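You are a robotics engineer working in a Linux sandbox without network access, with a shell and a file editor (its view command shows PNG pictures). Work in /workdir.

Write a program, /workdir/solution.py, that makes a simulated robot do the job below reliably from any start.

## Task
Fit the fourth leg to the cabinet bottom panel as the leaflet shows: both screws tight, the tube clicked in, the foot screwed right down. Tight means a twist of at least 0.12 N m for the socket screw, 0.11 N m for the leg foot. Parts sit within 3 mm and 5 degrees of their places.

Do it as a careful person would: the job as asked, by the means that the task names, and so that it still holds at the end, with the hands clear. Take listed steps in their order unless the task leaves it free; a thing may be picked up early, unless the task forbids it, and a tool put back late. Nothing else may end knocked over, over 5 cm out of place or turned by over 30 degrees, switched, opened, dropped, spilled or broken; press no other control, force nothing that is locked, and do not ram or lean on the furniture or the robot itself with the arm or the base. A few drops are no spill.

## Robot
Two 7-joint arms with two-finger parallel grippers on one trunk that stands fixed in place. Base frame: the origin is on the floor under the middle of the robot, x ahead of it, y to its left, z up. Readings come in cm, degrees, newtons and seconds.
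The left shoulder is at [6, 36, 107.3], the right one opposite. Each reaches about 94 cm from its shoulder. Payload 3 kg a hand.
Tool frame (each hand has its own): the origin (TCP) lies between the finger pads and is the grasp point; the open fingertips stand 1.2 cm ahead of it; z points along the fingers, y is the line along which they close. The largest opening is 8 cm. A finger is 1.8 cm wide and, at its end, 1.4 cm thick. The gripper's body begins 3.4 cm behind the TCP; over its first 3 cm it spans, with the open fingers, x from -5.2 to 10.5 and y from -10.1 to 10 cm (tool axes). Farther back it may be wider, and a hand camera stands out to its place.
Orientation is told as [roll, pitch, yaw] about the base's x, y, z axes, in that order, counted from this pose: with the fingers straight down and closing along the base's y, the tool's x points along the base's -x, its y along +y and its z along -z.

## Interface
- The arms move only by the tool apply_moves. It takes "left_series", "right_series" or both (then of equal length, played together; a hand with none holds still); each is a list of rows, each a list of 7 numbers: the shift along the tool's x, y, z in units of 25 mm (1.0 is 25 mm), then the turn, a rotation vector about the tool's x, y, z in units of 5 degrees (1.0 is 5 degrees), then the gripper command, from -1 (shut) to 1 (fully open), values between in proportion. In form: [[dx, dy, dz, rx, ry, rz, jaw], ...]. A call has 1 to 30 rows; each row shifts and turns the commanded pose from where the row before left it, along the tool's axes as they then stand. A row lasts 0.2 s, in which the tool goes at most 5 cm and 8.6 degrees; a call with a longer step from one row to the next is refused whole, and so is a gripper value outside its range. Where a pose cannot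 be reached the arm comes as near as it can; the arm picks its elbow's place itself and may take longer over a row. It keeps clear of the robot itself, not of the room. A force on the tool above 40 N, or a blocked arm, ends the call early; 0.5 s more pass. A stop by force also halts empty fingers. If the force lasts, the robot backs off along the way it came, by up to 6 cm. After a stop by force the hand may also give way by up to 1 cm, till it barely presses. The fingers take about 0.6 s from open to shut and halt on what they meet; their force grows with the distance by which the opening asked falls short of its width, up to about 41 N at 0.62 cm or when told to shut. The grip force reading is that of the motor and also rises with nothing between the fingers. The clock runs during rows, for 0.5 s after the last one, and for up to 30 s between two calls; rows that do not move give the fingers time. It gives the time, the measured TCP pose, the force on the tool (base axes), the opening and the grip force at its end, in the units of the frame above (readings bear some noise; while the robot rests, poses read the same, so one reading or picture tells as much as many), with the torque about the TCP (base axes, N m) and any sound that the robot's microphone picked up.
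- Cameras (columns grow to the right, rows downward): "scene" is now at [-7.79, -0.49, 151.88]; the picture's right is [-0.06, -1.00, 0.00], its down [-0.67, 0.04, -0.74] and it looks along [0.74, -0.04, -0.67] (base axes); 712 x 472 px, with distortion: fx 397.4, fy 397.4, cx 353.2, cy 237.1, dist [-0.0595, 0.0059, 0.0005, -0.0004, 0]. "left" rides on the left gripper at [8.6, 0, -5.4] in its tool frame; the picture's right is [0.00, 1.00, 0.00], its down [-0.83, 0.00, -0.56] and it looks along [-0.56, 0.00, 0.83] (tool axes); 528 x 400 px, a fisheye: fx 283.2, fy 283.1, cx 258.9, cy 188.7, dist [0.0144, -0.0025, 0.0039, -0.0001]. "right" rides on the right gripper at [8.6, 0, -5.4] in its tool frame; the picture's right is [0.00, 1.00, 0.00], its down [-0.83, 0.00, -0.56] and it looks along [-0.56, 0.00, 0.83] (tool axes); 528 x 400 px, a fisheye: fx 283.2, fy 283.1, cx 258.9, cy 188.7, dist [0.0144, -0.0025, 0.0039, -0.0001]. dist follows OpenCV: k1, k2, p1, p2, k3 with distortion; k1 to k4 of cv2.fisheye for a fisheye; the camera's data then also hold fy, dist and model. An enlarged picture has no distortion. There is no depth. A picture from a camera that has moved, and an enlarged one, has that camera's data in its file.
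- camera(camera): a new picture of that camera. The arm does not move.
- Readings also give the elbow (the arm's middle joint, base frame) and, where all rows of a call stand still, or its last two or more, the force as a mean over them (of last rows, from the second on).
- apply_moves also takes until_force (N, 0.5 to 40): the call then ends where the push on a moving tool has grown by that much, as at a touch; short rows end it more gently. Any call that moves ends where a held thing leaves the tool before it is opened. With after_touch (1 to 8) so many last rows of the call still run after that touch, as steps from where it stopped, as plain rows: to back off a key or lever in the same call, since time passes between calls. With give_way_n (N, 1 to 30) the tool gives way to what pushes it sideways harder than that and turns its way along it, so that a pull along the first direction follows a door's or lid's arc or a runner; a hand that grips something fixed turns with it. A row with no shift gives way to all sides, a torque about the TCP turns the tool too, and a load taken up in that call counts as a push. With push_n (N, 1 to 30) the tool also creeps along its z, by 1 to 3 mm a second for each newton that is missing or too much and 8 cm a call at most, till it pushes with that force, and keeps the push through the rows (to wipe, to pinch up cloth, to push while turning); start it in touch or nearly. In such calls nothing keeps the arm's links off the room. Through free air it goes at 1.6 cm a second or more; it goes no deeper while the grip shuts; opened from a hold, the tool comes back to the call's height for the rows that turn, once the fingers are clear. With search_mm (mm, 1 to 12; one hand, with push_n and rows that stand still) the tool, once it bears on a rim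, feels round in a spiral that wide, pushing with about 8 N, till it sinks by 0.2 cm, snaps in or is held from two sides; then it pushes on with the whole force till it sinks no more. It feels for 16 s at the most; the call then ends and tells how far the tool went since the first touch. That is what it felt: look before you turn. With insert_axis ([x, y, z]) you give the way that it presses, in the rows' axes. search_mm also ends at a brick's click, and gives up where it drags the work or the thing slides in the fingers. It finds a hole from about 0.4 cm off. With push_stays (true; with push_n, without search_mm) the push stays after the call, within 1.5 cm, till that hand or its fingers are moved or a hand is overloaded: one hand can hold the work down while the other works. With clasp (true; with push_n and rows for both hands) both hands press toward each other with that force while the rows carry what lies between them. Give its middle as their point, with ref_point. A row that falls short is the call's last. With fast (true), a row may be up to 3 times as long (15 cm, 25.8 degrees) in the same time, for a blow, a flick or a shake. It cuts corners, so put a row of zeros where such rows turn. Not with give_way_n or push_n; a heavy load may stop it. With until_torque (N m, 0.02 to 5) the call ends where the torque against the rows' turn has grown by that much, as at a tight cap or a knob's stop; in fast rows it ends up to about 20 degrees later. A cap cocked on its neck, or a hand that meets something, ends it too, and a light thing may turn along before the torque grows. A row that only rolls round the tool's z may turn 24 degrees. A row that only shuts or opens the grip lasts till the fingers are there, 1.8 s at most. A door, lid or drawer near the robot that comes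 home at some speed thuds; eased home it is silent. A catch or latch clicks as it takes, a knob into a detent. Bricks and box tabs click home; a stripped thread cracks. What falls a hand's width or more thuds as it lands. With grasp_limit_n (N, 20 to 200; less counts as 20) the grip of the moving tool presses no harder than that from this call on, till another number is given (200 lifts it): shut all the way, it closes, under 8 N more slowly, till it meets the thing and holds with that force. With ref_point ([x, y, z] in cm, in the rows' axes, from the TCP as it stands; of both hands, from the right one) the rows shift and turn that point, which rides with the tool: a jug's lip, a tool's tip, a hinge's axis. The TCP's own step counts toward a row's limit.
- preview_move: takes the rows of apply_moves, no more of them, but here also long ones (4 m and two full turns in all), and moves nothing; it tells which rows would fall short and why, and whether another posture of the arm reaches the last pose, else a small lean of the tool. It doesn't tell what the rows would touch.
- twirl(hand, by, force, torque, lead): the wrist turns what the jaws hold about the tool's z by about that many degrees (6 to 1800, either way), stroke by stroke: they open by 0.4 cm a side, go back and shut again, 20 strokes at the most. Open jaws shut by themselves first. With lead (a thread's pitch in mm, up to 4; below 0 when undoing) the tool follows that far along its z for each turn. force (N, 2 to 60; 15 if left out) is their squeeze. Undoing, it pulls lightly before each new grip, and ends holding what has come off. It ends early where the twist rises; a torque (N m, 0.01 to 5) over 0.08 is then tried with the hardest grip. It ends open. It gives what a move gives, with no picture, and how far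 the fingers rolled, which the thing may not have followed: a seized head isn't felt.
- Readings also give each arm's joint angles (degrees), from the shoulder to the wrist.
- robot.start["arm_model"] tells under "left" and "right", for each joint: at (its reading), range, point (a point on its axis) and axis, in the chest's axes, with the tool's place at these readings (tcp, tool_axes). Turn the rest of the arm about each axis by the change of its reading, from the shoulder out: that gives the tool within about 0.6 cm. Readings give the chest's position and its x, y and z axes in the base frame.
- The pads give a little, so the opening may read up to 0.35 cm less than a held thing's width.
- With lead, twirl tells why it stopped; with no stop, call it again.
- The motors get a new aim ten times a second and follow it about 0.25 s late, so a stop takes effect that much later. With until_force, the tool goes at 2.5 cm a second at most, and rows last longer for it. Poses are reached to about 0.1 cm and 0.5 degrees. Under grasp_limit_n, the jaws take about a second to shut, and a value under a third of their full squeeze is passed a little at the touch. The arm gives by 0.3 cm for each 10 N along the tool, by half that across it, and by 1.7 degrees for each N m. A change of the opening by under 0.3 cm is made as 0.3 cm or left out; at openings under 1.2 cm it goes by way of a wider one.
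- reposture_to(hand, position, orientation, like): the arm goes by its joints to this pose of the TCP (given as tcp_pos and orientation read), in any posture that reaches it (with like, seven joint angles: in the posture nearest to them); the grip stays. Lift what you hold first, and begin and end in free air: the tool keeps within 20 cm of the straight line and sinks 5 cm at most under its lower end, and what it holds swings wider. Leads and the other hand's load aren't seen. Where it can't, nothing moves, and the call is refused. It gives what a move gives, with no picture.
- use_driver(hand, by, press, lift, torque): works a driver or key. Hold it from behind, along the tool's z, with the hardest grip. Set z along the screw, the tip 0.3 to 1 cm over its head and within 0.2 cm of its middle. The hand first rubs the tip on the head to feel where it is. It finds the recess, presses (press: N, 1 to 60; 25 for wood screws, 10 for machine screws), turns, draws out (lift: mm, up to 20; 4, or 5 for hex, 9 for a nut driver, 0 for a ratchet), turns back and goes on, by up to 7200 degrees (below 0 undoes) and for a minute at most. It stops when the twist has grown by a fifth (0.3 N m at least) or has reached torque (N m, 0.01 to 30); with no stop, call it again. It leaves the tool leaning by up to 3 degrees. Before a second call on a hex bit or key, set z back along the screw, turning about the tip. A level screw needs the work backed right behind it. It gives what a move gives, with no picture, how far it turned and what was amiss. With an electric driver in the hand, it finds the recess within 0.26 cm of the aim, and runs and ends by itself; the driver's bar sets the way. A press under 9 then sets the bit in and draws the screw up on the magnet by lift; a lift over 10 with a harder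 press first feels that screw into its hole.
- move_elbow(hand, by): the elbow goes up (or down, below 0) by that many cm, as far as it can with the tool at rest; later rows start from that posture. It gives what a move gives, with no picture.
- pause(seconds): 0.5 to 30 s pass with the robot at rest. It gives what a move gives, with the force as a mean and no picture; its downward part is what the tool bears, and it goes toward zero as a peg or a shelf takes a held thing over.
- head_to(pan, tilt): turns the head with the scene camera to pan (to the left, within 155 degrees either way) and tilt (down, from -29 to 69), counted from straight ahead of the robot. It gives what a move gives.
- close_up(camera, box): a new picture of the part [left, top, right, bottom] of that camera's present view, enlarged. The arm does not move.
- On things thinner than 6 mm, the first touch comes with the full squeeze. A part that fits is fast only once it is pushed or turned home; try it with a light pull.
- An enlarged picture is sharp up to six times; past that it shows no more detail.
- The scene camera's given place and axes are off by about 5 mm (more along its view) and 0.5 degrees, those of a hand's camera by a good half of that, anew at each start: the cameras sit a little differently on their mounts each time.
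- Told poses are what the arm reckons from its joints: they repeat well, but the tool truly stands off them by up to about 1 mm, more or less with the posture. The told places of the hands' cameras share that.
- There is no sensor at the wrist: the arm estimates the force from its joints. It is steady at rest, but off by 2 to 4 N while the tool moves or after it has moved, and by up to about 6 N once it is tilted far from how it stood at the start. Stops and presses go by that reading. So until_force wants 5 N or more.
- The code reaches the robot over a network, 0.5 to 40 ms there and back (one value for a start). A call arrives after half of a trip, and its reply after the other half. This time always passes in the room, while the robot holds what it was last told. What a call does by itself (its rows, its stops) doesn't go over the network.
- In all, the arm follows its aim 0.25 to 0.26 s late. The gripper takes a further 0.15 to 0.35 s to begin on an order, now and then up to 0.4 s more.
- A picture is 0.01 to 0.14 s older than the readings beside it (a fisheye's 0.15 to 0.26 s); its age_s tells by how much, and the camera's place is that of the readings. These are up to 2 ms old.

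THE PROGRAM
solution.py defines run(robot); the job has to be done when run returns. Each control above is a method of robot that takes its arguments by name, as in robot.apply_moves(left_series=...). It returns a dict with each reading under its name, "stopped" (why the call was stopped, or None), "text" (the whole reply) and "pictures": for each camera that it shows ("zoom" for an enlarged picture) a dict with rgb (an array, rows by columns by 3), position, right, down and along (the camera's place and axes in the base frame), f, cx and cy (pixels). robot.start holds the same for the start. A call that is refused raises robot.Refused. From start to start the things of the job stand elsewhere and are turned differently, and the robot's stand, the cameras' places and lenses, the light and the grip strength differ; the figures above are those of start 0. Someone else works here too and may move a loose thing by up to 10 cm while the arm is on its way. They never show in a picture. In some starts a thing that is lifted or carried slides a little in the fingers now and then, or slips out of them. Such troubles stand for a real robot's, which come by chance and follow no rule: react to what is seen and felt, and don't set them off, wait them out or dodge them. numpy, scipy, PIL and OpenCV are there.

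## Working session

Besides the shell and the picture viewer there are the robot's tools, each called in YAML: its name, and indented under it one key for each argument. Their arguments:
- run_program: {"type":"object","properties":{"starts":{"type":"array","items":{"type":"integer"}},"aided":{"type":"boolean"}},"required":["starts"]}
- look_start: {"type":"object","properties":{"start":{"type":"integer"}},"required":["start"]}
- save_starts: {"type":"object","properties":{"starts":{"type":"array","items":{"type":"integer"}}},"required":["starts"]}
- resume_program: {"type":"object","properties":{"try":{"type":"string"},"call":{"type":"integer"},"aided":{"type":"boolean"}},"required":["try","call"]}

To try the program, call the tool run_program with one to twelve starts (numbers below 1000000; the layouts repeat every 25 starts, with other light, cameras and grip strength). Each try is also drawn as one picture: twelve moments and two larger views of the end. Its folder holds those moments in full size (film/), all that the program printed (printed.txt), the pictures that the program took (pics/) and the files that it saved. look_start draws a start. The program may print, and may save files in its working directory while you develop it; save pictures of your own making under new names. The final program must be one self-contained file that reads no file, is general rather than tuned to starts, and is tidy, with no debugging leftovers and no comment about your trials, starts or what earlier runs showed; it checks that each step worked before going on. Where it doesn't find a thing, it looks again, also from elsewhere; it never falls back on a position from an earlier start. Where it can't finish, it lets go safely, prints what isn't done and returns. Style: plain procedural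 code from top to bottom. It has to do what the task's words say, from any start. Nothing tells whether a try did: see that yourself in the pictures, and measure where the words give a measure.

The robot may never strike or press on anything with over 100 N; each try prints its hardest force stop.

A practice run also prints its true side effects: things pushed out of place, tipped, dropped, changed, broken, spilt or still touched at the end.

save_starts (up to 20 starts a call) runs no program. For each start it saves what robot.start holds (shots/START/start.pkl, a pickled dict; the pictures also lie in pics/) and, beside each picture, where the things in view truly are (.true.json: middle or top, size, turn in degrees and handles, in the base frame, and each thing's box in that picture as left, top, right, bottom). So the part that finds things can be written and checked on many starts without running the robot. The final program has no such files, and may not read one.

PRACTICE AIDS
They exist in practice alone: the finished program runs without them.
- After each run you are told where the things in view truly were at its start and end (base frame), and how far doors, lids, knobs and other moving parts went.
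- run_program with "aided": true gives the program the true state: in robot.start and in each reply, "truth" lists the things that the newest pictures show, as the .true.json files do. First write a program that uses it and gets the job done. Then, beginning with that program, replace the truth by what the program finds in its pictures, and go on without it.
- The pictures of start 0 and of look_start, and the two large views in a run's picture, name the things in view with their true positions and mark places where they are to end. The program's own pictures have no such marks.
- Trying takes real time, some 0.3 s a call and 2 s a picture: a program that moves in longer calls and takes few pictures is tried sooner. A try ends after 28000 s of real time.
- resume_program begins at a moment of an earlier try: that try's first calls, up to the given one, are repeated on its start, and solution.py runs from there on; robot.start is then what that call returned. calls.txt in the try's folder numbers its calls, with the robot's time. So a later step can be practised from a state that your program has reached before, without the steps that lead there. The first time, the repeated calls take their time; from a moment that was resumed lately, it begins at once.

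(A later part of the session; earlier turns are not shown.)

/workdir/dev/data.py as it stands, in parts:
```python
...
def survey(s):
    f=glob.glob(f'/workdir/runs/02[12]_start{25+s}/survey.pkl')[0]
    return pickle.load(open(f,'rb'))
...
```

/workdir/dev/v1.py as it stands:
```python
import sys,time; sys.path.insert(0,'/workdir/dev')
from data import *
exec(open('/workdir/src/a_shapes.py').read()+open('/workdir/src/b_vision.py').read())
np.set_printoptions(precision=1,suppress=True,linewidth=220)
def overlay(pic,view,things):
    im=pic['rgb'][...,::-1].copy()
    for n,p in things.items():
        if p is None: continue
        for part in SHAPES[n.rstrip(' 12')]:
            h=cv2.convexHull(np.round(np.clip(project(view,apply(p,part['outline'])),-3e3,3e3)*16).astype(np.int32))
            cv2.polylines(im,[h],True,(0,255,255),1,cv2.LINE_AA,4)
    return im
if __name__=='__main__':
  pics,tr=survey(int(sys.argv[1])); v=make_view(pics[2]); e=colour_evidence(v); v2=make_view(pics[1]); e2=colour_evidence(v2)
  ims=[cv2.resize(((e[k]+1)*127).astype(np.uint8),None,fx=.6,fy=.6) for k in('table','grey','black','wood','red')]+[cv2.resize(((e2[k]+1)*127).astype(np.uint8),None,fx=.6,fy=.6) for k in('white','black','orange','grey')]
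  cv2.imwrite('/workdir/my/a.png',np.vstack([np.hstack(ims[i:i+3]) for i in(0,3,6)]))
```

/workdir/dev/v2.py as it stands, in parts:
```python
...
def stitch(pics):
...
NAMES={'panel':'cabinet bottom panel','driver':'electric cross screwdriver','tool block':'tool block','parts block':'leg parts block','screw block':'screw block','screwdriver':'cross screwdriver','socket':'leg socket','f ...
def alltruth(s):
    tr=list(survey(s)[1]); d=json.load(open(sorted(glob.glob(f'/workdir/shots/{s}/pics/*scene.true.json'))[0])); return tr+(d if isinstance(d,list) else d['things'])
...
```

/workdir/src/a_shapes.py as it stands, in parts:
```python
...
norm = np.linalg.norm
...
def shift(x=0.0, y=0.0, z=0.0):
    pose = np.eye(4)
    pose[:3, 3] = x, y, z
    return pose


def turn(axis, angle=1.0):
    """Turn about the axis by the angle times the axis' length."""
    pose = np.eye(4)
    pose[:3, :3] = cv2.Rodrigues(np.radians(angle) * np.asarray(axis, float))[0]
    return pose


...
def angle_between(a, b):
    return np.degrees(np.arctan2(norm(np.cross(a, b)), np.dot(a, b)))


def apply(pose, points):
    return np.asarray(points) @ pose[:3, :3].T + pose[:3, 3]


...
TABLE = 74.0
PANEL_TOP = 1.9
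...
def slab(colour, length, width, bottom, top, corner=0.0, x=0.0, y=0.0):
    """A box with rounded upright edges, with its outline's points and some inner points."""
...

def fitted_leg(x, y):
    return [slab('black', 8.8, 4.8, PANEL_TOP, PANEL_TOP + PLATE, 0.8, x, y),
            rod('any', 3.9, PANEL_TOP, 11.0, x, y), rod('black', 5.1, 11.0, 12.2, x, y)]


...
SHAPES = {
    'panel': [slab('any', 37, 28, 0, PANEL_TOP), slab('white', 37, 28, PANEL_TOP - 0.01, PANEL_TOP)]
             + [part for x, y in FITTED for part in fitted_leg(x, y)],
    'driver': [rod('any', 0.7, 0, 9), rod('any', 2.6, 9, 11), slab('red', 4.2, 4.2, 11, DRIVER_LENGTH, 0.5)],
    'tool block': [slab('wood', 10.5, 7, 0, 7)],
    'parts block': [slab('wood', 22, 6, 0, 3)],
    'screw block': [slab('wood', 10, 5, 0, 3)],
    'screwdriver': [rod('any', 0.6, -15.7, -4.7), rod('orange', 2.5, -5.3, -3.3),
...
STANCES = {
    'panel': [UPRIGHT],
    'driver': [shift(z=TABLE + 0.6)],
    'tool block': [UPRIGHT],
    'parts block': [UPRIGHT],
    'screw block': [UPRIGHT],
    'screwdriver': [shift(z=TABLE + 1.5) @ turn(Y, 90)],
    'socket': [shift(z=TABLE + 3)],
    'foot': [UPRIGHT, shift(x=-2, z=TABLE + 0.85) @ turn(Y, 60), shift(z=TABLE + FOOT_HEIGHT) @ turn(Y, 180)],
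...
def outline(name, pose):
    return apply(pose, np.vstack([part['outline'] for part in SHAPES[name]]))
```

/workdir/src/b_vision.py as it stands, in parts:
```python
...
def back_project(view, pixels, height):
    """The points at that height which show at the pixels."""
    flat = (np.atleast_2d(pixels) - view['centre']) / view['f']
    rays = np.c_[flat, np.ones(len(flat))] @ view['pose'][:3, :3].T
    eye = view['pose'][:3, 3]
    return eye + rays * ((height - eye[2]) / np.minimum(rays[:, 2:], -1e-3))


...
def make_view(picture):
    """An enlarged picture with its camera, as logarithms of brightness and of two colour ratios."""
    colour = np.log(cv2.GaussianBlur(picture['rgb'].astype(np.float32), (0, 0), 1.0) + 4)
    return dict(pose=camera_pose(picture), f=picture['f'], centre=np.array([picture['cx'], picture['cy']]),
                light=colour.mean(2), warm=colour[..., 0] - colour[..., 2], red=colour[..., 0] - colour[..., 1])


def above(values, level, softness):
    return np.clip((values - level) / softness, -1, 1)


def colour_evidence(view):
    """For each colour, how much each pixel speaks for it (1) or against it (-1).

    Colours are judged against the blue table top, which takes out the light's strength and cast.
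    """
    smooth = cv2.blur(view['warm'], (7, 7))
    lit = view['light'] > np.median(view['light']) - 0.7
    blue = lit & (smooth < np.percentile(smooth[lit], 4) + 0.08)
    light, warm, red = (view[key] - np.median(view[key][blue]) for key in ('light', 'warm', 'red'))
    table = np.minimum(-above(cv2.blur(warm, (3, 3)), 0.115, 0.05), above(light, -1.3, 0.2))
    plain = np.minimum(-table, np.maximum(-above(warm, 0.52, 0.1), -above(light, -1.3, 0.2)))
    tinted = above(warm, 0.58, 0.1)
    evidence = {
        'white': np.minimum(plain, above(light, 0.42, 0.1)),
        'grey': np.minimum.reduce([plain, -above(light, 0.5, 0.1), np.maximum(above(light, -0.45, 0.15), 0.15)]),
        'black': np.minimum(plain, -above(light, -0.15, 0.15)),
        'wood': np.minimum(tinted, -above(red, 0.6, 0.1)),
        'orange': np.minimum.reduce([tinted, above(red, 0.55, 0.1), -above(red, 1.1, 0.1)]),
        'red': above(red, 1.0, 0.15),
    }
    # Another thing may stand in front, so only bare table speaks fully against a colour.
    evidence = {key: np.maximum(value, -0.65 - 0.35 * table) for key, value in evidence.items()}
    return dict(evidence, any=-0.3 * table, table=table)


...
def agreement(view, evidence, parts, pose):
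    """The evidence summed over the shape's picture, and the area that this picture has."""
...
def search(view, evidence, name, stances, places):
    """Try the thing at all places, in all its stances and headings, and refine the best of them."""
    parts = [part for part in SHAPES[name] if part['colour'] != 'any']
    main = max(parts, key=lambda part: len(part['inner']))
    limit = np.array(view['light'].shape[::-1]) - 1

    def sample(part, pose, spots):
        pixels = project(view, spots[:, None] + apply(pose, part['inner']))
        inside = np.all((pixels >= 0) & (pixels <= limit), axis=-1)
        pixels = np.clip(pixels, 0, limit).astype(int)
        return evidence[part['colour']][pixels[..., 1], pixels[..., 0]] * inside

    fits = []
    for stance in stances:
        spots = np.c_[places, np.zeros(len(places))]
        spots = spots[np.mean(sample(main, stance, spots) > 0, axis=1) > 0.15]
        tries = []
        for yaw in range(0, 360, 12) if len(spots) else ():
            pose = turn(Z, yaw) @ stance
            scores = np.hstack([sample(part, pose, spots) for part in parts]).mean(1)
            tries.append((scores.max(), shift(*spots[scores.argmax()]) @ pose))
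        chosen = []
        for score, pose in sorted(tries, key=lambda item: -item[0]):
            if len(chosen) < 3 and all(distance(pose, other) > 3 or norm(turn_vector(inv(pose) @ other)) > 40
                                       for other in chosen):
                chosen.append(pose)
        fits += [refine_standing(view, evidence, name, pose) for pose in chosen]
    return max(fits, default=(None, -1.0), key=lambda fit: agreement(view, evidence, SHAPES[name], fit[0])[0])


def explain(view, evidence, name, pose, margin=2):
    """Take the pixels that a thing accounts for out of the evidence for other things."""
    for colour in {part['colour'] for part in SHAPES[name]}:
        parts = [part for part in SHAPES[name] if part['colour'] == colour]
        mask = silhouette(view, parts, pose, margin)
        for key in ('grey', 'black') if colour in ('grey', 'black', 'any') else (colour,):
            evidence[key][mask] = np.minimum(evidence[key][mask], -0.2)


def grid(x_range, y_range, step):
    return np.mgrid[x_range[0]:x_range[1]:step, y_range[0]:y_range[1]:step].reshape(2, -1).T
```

View /workdir/my/a.png

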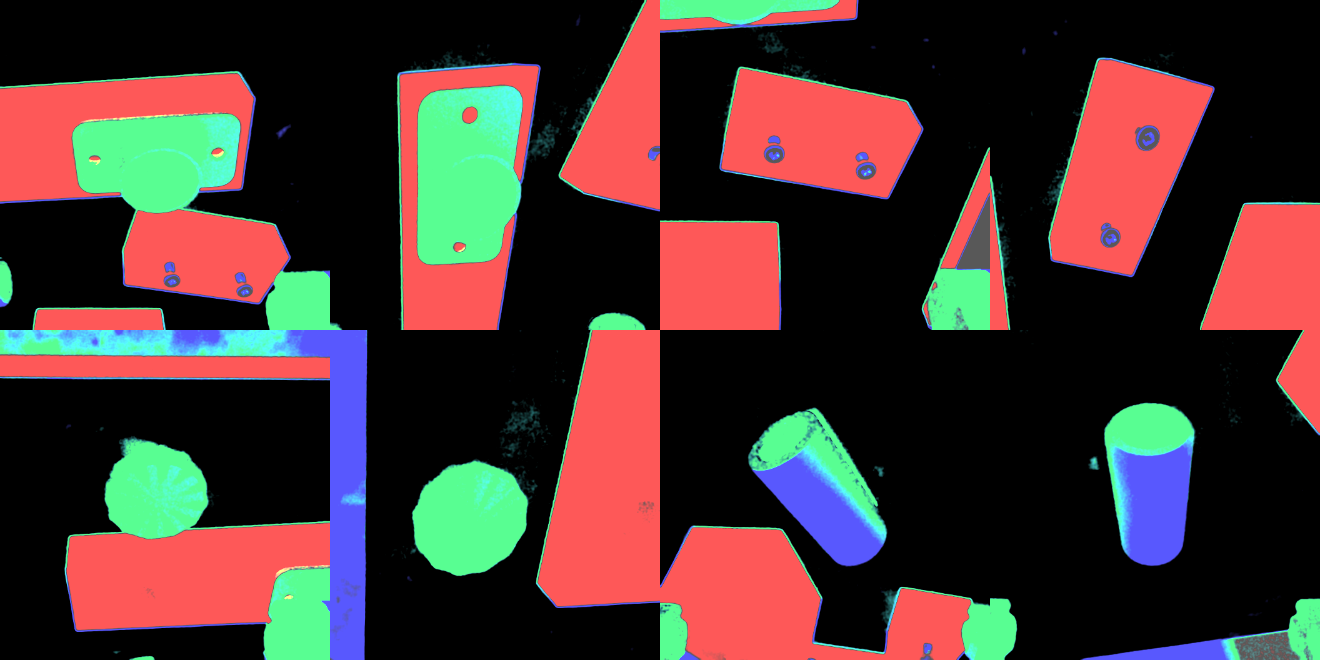

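```bash
cd /workdir; python3 - <<'E'
s=open('src/a_shapes.py').read()
s=s.replace('''def fitted_leg(x, y):''','''def board(side, face, length, width, height):
    return [slab(side, length, width, 0, height), slab(face, length, width, height - 0.01, height)]


def fitted_leg(x, y):''')
s=s.replace('''[slab('any', 37, 28, 0, PANEL_TOP), slab('white', 37, 28, PANEL_TOP - 0.01, PANEL_TOP)]
             + [part''','''board('any', 'white', 37, 28, PANEL_TOP) + [part''')
s=s.replace("[slab('wood', 10.5, 7, 0, 7)]","board('wood', 'lit wood', 10.5, 7, 7)").replace("[slab('wood', 22, 6, 0, 3)]","board('wood', 'lit wood', 22, 6, 3)").replace("[slab('wood', 10, 5, 0, 3)]","board('wood', 'lit wood', 10, 5, 3)")
s=s.replace("""'socket': [shift(z=TABLE + 3)],""","""'socket': [shift(z=TABLE + 3), shift(z=TABLE + 0.95) @ turn(Y, 12.5)],""")
open('src/a_shapes.py','w').write(s)
s=open('src/b_vision.py').read()
s=s.replace('''np.maximum(above(light, -0.45, 0.15), 0.15)''','''np.maximum(above(light, -0.45, 0.15), 0.6)''')
s=s.replace('''    evidence = {
''','''    wood = np.minimum(tinted, -above(red, 0.56, 0.06))
    evidence = {
''')
s=s.replace('''        'wood': np.minimum(tinted, -above(red, 0.6, 0.1)),
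        'orange': np.minimum.reduce([tinted, above(red, 0.55, 0.1), -above(red, 1.1, 0.1)]),
''','''        'wood': np.minimum(wood, 0.7 - 0.3 * above(light, 0.1, 0.15)),
        'lit wood': np.minimum(wood, 0.5 + 0.5 * above(light, 0.1, 0.15)),
        'orange': np.minimum.reduce([tinted, above(red, 0.5, 0.05), -above(red, 1.0, 0.1)]),
''')
s=s.replace('''        for key in ('grey', 'black') if colour in ('grey', 'black', 'any') else (colour,):
            evidence[key][mask] = np.minimum(evidence[key][mask], -0.2)
''','''        for key in ('wood', 'lit wood') if 'wood' in colour else ('grey', 'black', 'orange'):
            evidence[key][mask] = np.minimum(evidence[key][mask], -0.2)
''')
s=s.replace('''    for colour in {part['colour'] for part in SHAPES[name]}:
''','''    for colour in {part['colour'] for part in SHAPES[name]} - {'white'}:
''')
s=s.replace('''    return max(fits, default=(None, -1.0), key=lambda fit: agreement(view, evidence, SHAPES[name], fit[0])[0])
''','''    return max(fits, default=(None, -1.0), key=lambda fit: agreement(view, evidence, SHAPES[name], fit[0])[0])
''')
s+='''# ---------------------------------------------------------------- what is where

PLACES = {}                                   # pose of each thing that no hand holds
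HELD = {}                                     # hand: name of the thing and its pose in the tool frame
EDGES = {}                                    # the table top's near, right and left edge
SEARCH_ORDER = ['panel', 'driver', 'tool block', 'parts block', 'screw block',
                'socket', 'screwdriver', 'foot', 'tube']
BACK_EDGE = 101.0                             # the leaflet stands behind this


def on_table(points, margin):
    x, y = np.asarray(points)[..., 0], np.asarray(points)[..., 1]
    return ((x > EDGES['near'] + margin) & (x < BACK_EDGE)
            & (y > EDGES['right'] + margin) & (y < EDGES['left'] - margin))


def table_evidence(view):
    """Colour evidence without the floor, the walls and the leaflet."""
    evidence = colour_evidence(view)
    rows, columns = np.indices(view['light'].shape)
    ground = back_project(view, np.c_[columns.ravel(), rows.ravel()], TABLE)
    if not EDGES:
        bare = cv2.erode(evidence['table'], np.ones((5, 5))).ravel() > 0.5
        (near, right, _), (_, left, _) = np.percentile(ground[bare], (0.1, 99.9), axis=0)
        EDGES.update(near=near, right=right, left=left)
    outside = ~on_table(ground, -1.0).reshape(rows.shape)
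    for key in ('white', 'grey', 'black', 'wood', 'lit wood', 'orange'):
        evidence[key][outside] = np.minimum(evidence[key][outside], -0.2)
    return evidence


def open_places(name, near=None, radius=np.inf):
    """Places on the table where the thing could be."""
    places = grid((EDGES['near'], BACK_EDGE), (EDGES['right'], EDGES['left']), 1.4)
    if name == 'tool block' and 'driver' in PLACES:
        near, radius = PLACES['driver'], 3.5
    return places if near is None else places[norm(places - near[:2, 3], axis=1) < radius]


def seek(view, evidence, names, near=None, radius=np.inf):
    """Search for the things one after the other. Gives their poses and the evidence that these collect."""
    evidence = {key: value.copy() for key, value in evidence.items()}
    found, total = {}, 0.0
    for name in names:
        pose, share = search(view, evidence, name, STANCES[name], open_places(name, near, radius))
        if share > 0.25:
            found[name] = pose
            total += agreement(view, evidence, SHAPES[name], pose)[0]
            explain(view, evidence, name, pose)
    return found, total


'''
open('src/b_vision.py','w').write(s)
E
cat > dev/v2b.py <<'E'
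from v2 import *
W={};ims=[]
for s in range(24):
    pics,tr=survey(s); tr=alltruth(s); p=stitch(pics); t0=time.time(); v=make_view(p); EDGES.clear(); PLACES.clear(); e=table_evidence(v)
    for names in [[n] for n in SEARCH_ORDER[:-2]]+[['foot','tube']]:
        f,_=max((seek(v,e,o) for o in itertools.permutations(names)),key=lambda r:r[1])
        for n in f: PLACES[n]=f[n]; explain(v,e,n,f[n])
    out=''; th=dict(PLACES)
    for n in NAMES:
        if n not in th: out+=f' {n} NONE'; continue
        t=T(tr,NAMES[n]); c=apply(th[n],(lambda o:(o.min(0)+o.max(0))/2)(outline(n,np.eye(4))))
        d=(c-t[0]['centre'])[:2] if t else np.zeros(2)
        if n=='panel': d0=d
        elif t: out+=f' {n[:6]} {norm(d-d0):.1f}'
        if n in('foot','tube','socket'): out+=f'/{angle_between(th[n][:3,2],Z)-t[0]["tilt"]:.0f}'
    print(s,f'{time.time()-t0:.1f}s',out); ims.append(overlay(p,v,th)[90:400]); W[s]=(th,dict(EDGES),d0)
pickle.dump(W,open('/workdir/dev/worlds.pkl','wb'))
cv2.imwrite('/workdir/my/a.png',np.vstack([np.hstack([ims[i] for i in r]) for r in((2,9),(10,13),(15,12))]))
E
cd dev; python3 v2b.py
```

```text
0 1.8s  screwd 0.6 socket 0.7/0 foot 1.2/-0 tube 0.7/0
1 1.9s  screwd 0.4 socket 2.3/12 foot 0.3/0 tube 0.3/0
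2 1.8s  driver 0.7 tool b 1.7 parts  1.4 screw  0.8 screwd 0.1 socket 1.2/0 foot 1.3/0 tube 45.2/0
3 1.9s  driver 2.4 parts  1.5 screw  1.1 screwd 0.5 socket 1.6/0 foot 1.5/0 tube 1.6/0
4 1.7s  driver 0.2 parts  0.7 screw  0.5 screwd 0.6 socket 2.7/12 foot 0.4/0 tube 1.0/0
5 1.7s  driver 1.2 tool b 0.3 parts  0.4 screw  0.2 screwd 0.5 socket 2.5/12 foot 0.4/0 tube 0.4/0
6 1.8s  driver 1.8 tool b 0.7 parts  0.8 screw  0.6 screwd 0.1 socket 1.0/0 foot 0.8/0 tube 0.6/0
7 1.8s  driver 1.6 tool b 0.4 parts  0.3 screw  0.3 screwd 0.3 socket 2.1/13 foot 0.8/-0 tube 0.5/0
8 1.7s  driver 0.8 tool b 0.5 parts  0.5 screw  0.3 screwd 0.4 socket 2.2/12 foot 0.3/0 tube 0.5/0
9 1.7s  driver 0.7 parts  0.7 screw  0.6 screwd 0.3 socket 2.9/12 foot 0.5/0 tube 0.6/0
10 1.8s  driver 1.0 parts  0.4 screw  0.3 screwd 0.4 socket 0.5/0 foot 0.8/-60 tube 0.6/0
11 1.7s  driver 0.6 parts  0.5 screw  0.3 screwd 0.5 socket 0.1/0 foot 0.6/-0 tube 0.6/0
12 1.6s  driver 2.2 tool b 0.9 parts  1.0 screw  0.8 screwd 0.2 socket 2.2/13 foot 0.9/60 tube 0.9/0
13 1.7s  driver 0.5 parts  0.3 screw  0.3 screwd 0.4 socket 2.0/12 foot 0.6/-5 tube 0.3/0
14 1.7s  driver 0.9 tool b 0.3 parts  0.3 screw  0.3 screwd 0.3 socket 2.0/12 foot 0.5/0 tube 0.6/0
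15 1.7s  driver 1.8 tool b 0.1 parts  0.1 screw  0.2 screwd 0.3 socket 2.3/13 foot 10.2/-60 tube 86.2/90
16 1.8s  driver 0.5 parts  0.3 screw  0.3 screwd 0.4 socket 2.2/12 foot 0.4/0 tube 0.5/0
17 1.7s  driver 0.2 parts  0.2 screw  0.1 screwd 0.4 socket 2.2/13 foot 0.7/-0 tube 0.2/0
18 1.7s  driver 0.8 tool b 0.2 parts  0.0 screw  0.1 screwd 0.5 socket 1.9/12 foot 0.8/0 tube 0.7/0
19 1.8s  driver 1.8 tool b 0.5 parts  0.6 screw  0.3 screwd 0.1 socket 2.5/13 foot 0.7/0 tube 0.6/0
20 1.8s  driver 0.3 parts  0.5 screw  0.2 screwd 0.7 socket 1.8/12 foot 2.0/-0 tube 0.2/0
21 1.8s  driver 0.8 tool b 0.5 parts  0.4 screw  0.3 screwd 0.6 socket 2.1/12 foot 0.9/-0 tube 0.5/0
22 1.7s  driver 0.3 parts  0.5 screw  0.4 screwd 0.6 socket 2.9/12 foot 0.5/0 tube 0.7/0
23 1.9s  driver 2.2 parts  0.7 screw  0.5 screwd 0.2 socket 2.0/13 foot 0.8/0 tube 1.3/0
```

```bash
cd /workdir; ls; ls src dev; cat src/a_shapes.py
```

```text
__pycache__
dev
my
pics
runs
shots
solution.py
src
start0
dev:
b.sh
data.py
e1.py
e10.py
e11.py
e12.py
e13.py
e14.py
e2.py
e3.py
e4.py
e5.py
e6.py
e7.py
e8.py
e9.py
lib0.py
ortho.py
sheet.py
t1.py
t2.py
t3.py
v1.py
v2.py
v2b.py
v3.py
worlds.pkl

src:
a_shapes.py
b_vision.py
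"""Fit the fourth levelling leg to the cabinet bottom panel.

The left hand assembles: socket, two screws, tube, foot. The right hand fetches what the
left one cannot reach. Things are found by fitting their shapes to the pictures.
Lengths are in cm and angles in degrees; a pose is a 4 x 4 matrix in the base frame.
"""
import itertools

import cv2
import numpy as np
from scipy.optimize import least_squares, minimize
from scipy.spatial.transform import Rotation

# ---------------------------------------------------------------- poses

X, Y, Z = np.eye(3)
inv = np.linalg.inv
norm = np.linalg.norm


def unit(vector):
    return np.asarray(vector, float) / max(norm(vector), 1e-9)


def shift(x=0.0, y=0.0, z=0.0):
    pose = np.eye(4)
    pose[:3, 3] = x, y, z
    return pose


def turn(axis, angle=1.0):
    """Turn about the axis by the angle times the axis' length."""
    pose = np.eye(4)
    pose[:3, :3] = cv2.Rodrigues(np.radians(angle) * np.asarray(axis, float))[0]
    return pose


def turn_vector(pose):
    return np.degrees(Rotation.from_matrix(pose[:3, :3]).as_rotvec())


def swing(source, target):
    """The smallest turn that takes one direction to another."""
    return turn(unit(np.cross(source, target)), angle_between(source, target))


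def angle_between(a, b):
    return np.degrees(np.arctan2(norm(np.cross(a, b)), np.dot(a, b)))


def apply(pose, points):
    return np.asarray(points) @ pose[:3, :3].T + pose[:3, 3]


def about(point, motion):
    """The motion, taken about the given point instead of the origin."""
    return shift(*point) @ motion @ shift(*-np.asarray(point))


def heading(vector):
    return np.degrees(np.arctan2(vector[1], vector[0]))


def wrap(angle, period=360):
    return (angle + period / 2) % period - period / 2


def distance(a, b):
    return norm(a[:3, 3] - b[:3, 3])


# ---------------------------------------------------------------- shapes

TABLE = 74.0
PANEL_TOP = 1.9
SEAT = shift(12.2, -8.75, PANEL_TOP)          # the free socket's place on the panel
FITTED = [(-12.2, -8.75), (-12.2, 8.75), (12.2, 8.75)]
PEG_HOLES = [(0, -1.2, 0), (0, 1.2, 0)]
SCREW_HOLES = [(-3.3, 0, 0), (3.3, 0, 0)]
PLATE, BOSS = 0.5, 2.6                        # heights of the socket over its underside
TUBE_LENGTH, FOOT_HEIGHT, SCREW_LENGTH, DRIVER_LENGTH = 7.5, 4.1, 2.1, 22.0
THREAD_LENGTH = 1.8


def slab(colour, length, width, bottom, top, corner=0.0, x=0.0, y=0.0):
    """A box with rounded upright edges, with its outline's points and some inner points."""
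    middle = np.array([x, y, (bottom + top) / 2])
    half = np.array([length, width, top - bottom]) / 2
    rim = []
    for quarter, signs in enumerate(((1, 1), (-1, 1), (-1, -1), (1, -1))):
        for angle in np.linspace(0, np.pi / 2, 7 if corner else 1) + quarter * np.pi / 2:
            rim.append((half[:2] - corner) * signs + corner * np.array([np.cos(angle), np.sin(angle)]))
    outline = np.array([(*point, z) for point in rim for z in (-half[2], half[2])])
    steps = [np.linspace(-1, 1, int(min(2 + size / 1.5, 7))) * max(size - 0.25 - 0.3 * corner, 0) for size in half]
    inner = np.unique(list(itertools.product(*steps)), axis=0)
    return dict(colour=colour, middle=middle, half=half, corner=corner,
                outline=outline + middle, inner=inner + middle)


def rod(colour, diameter, bottom, top, x=0.0, y=0.0):
    return slab(colour, diameter, diameter, bottom, top, diameter / 2, x, y)


def board(side, face, length, width, height):
    return [slab(side, length, width, 0, height), slab(face, length, width, height - 0.01, height)]


def fitted_leg(x, y):
    return [slab('black', 8.8, 4.8, PANEL_TOP, PANEL_TOP + PLATE, 0.8, x, y),
            rod('any', 3.9, PANEL_TOP, 11.0, x, y), rod('black', 5.1, 11.0, 12.2, x, y)]


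# Each thing is a list of parts; later parts hide earlier ones. The socket's origin is on its
# underside, the driver's and the screw's at the tip, the foot's at the end of its stud. The
# tube's origin is its middle, and its z points to the countersunk end, which takes the foot.
SHAPES = {
    'panel': board('any', 'white', 37, 28, PANEL_TOP) + [part for x, y in FITTED for part in fitted_leg(x, y)],
    'driver': [rod('any', 0.7, 0, 9), rod('any', 2.6, 9, 11), slab('red', 4.2, 4.2, 11, DRIVER_LENGTH, 0.5)],
    'tool block': board('wood', 'lit wood', 10.5, 7, 7),
    'parts block': board('wood', 'lit wood', 22, 6, 3),
    'screw block': board('wood', 'lit wood', 10, 5, 3),
    'screwdriver': [rod('any', 0.6, -15.7, -4.7), rod('orange', 2.5, -5.3, -3.3),
                    rod('orange', 2.9, 3.1, 4.7), rod('black', 3.1, -3.3, 3.1)],
    'socket': [slab('black', 8.8, 4.8, 0, PLATE, 0.8), rod('black', 4.1, PLATE, BOSS)],
    'foot': [rod('black', 2.1, 0, THREAD_LENGTH), rod('black', 2.9, THREAD_LENGTH, 2.9),
             rod('black', 5.1, 2.9, FOOT_HEIGHT)],
    'tube': [rod('grey', 3.4, -TUBE_LENGTH / 2, TUBE_LENGTH / 2)],
    'screw': [rod('steel', 0.6, 0, 1.6), rod('steel', 1.05, 1.6, SCREW_LENGTH)],
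}

# The ways in which each thing can rest, before it is turned about the upright and shifted.
UPRIGHT = shift(z=TABLE)
STANCES = {
    'panel': [UPRIGHT],
    'driver': [shift(z=TABLE + 0.6)],
    'tool block': [UPRIGHT],
    'parts block': [UPRIGHT],
    'screw block': [UPRIGHT],
    'screwdriver': [shift(z=TABLE + 1.5) @ turn(Y, 90)],
    'socket': [shift(z=TABLE + 3), shift(z=TABLE + 0.95) @ turn(Y, 12.5)],
    'foot': [UPRIGHT, shift(x=-2, z=TABLE + 0.85) @ turn(Y, 60), shift(z=TABLE + FOOT_HEIGHT) @ turn(Y, 180)],
    'tube': [shift(z=TABLE + 1.7) @ turn(Y, 90), shift(z=TABLE + TUBE_LENGTH / 2)],
}


def gap(points, name, pose):
    """The least distance from the points to the thing; below zero inside it."""
    local = apply(inv(pose), points)
    least = np.inf
    for part in SHAPES[name]:
        out = np.abs(local - part['middle']) - part['half']
        flat = out[:, :2] + part['corner']
        side = np.hypot(*np.maximum(flat, 0).T) + np.minimum(flat.max(1), 0) - part['corner']
        outside = np.hypot(np.maximum(side, 0), np.maximum(out[:, 2], 0))
        least = min(least, (outside + np.minimum(np.maximum(side, out[:, 2]), 0)).min())
    return least


def outline(name, pose):
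    return apply(pose, np.vstack([part['outline'] for part in SHAPES[name]]))
```

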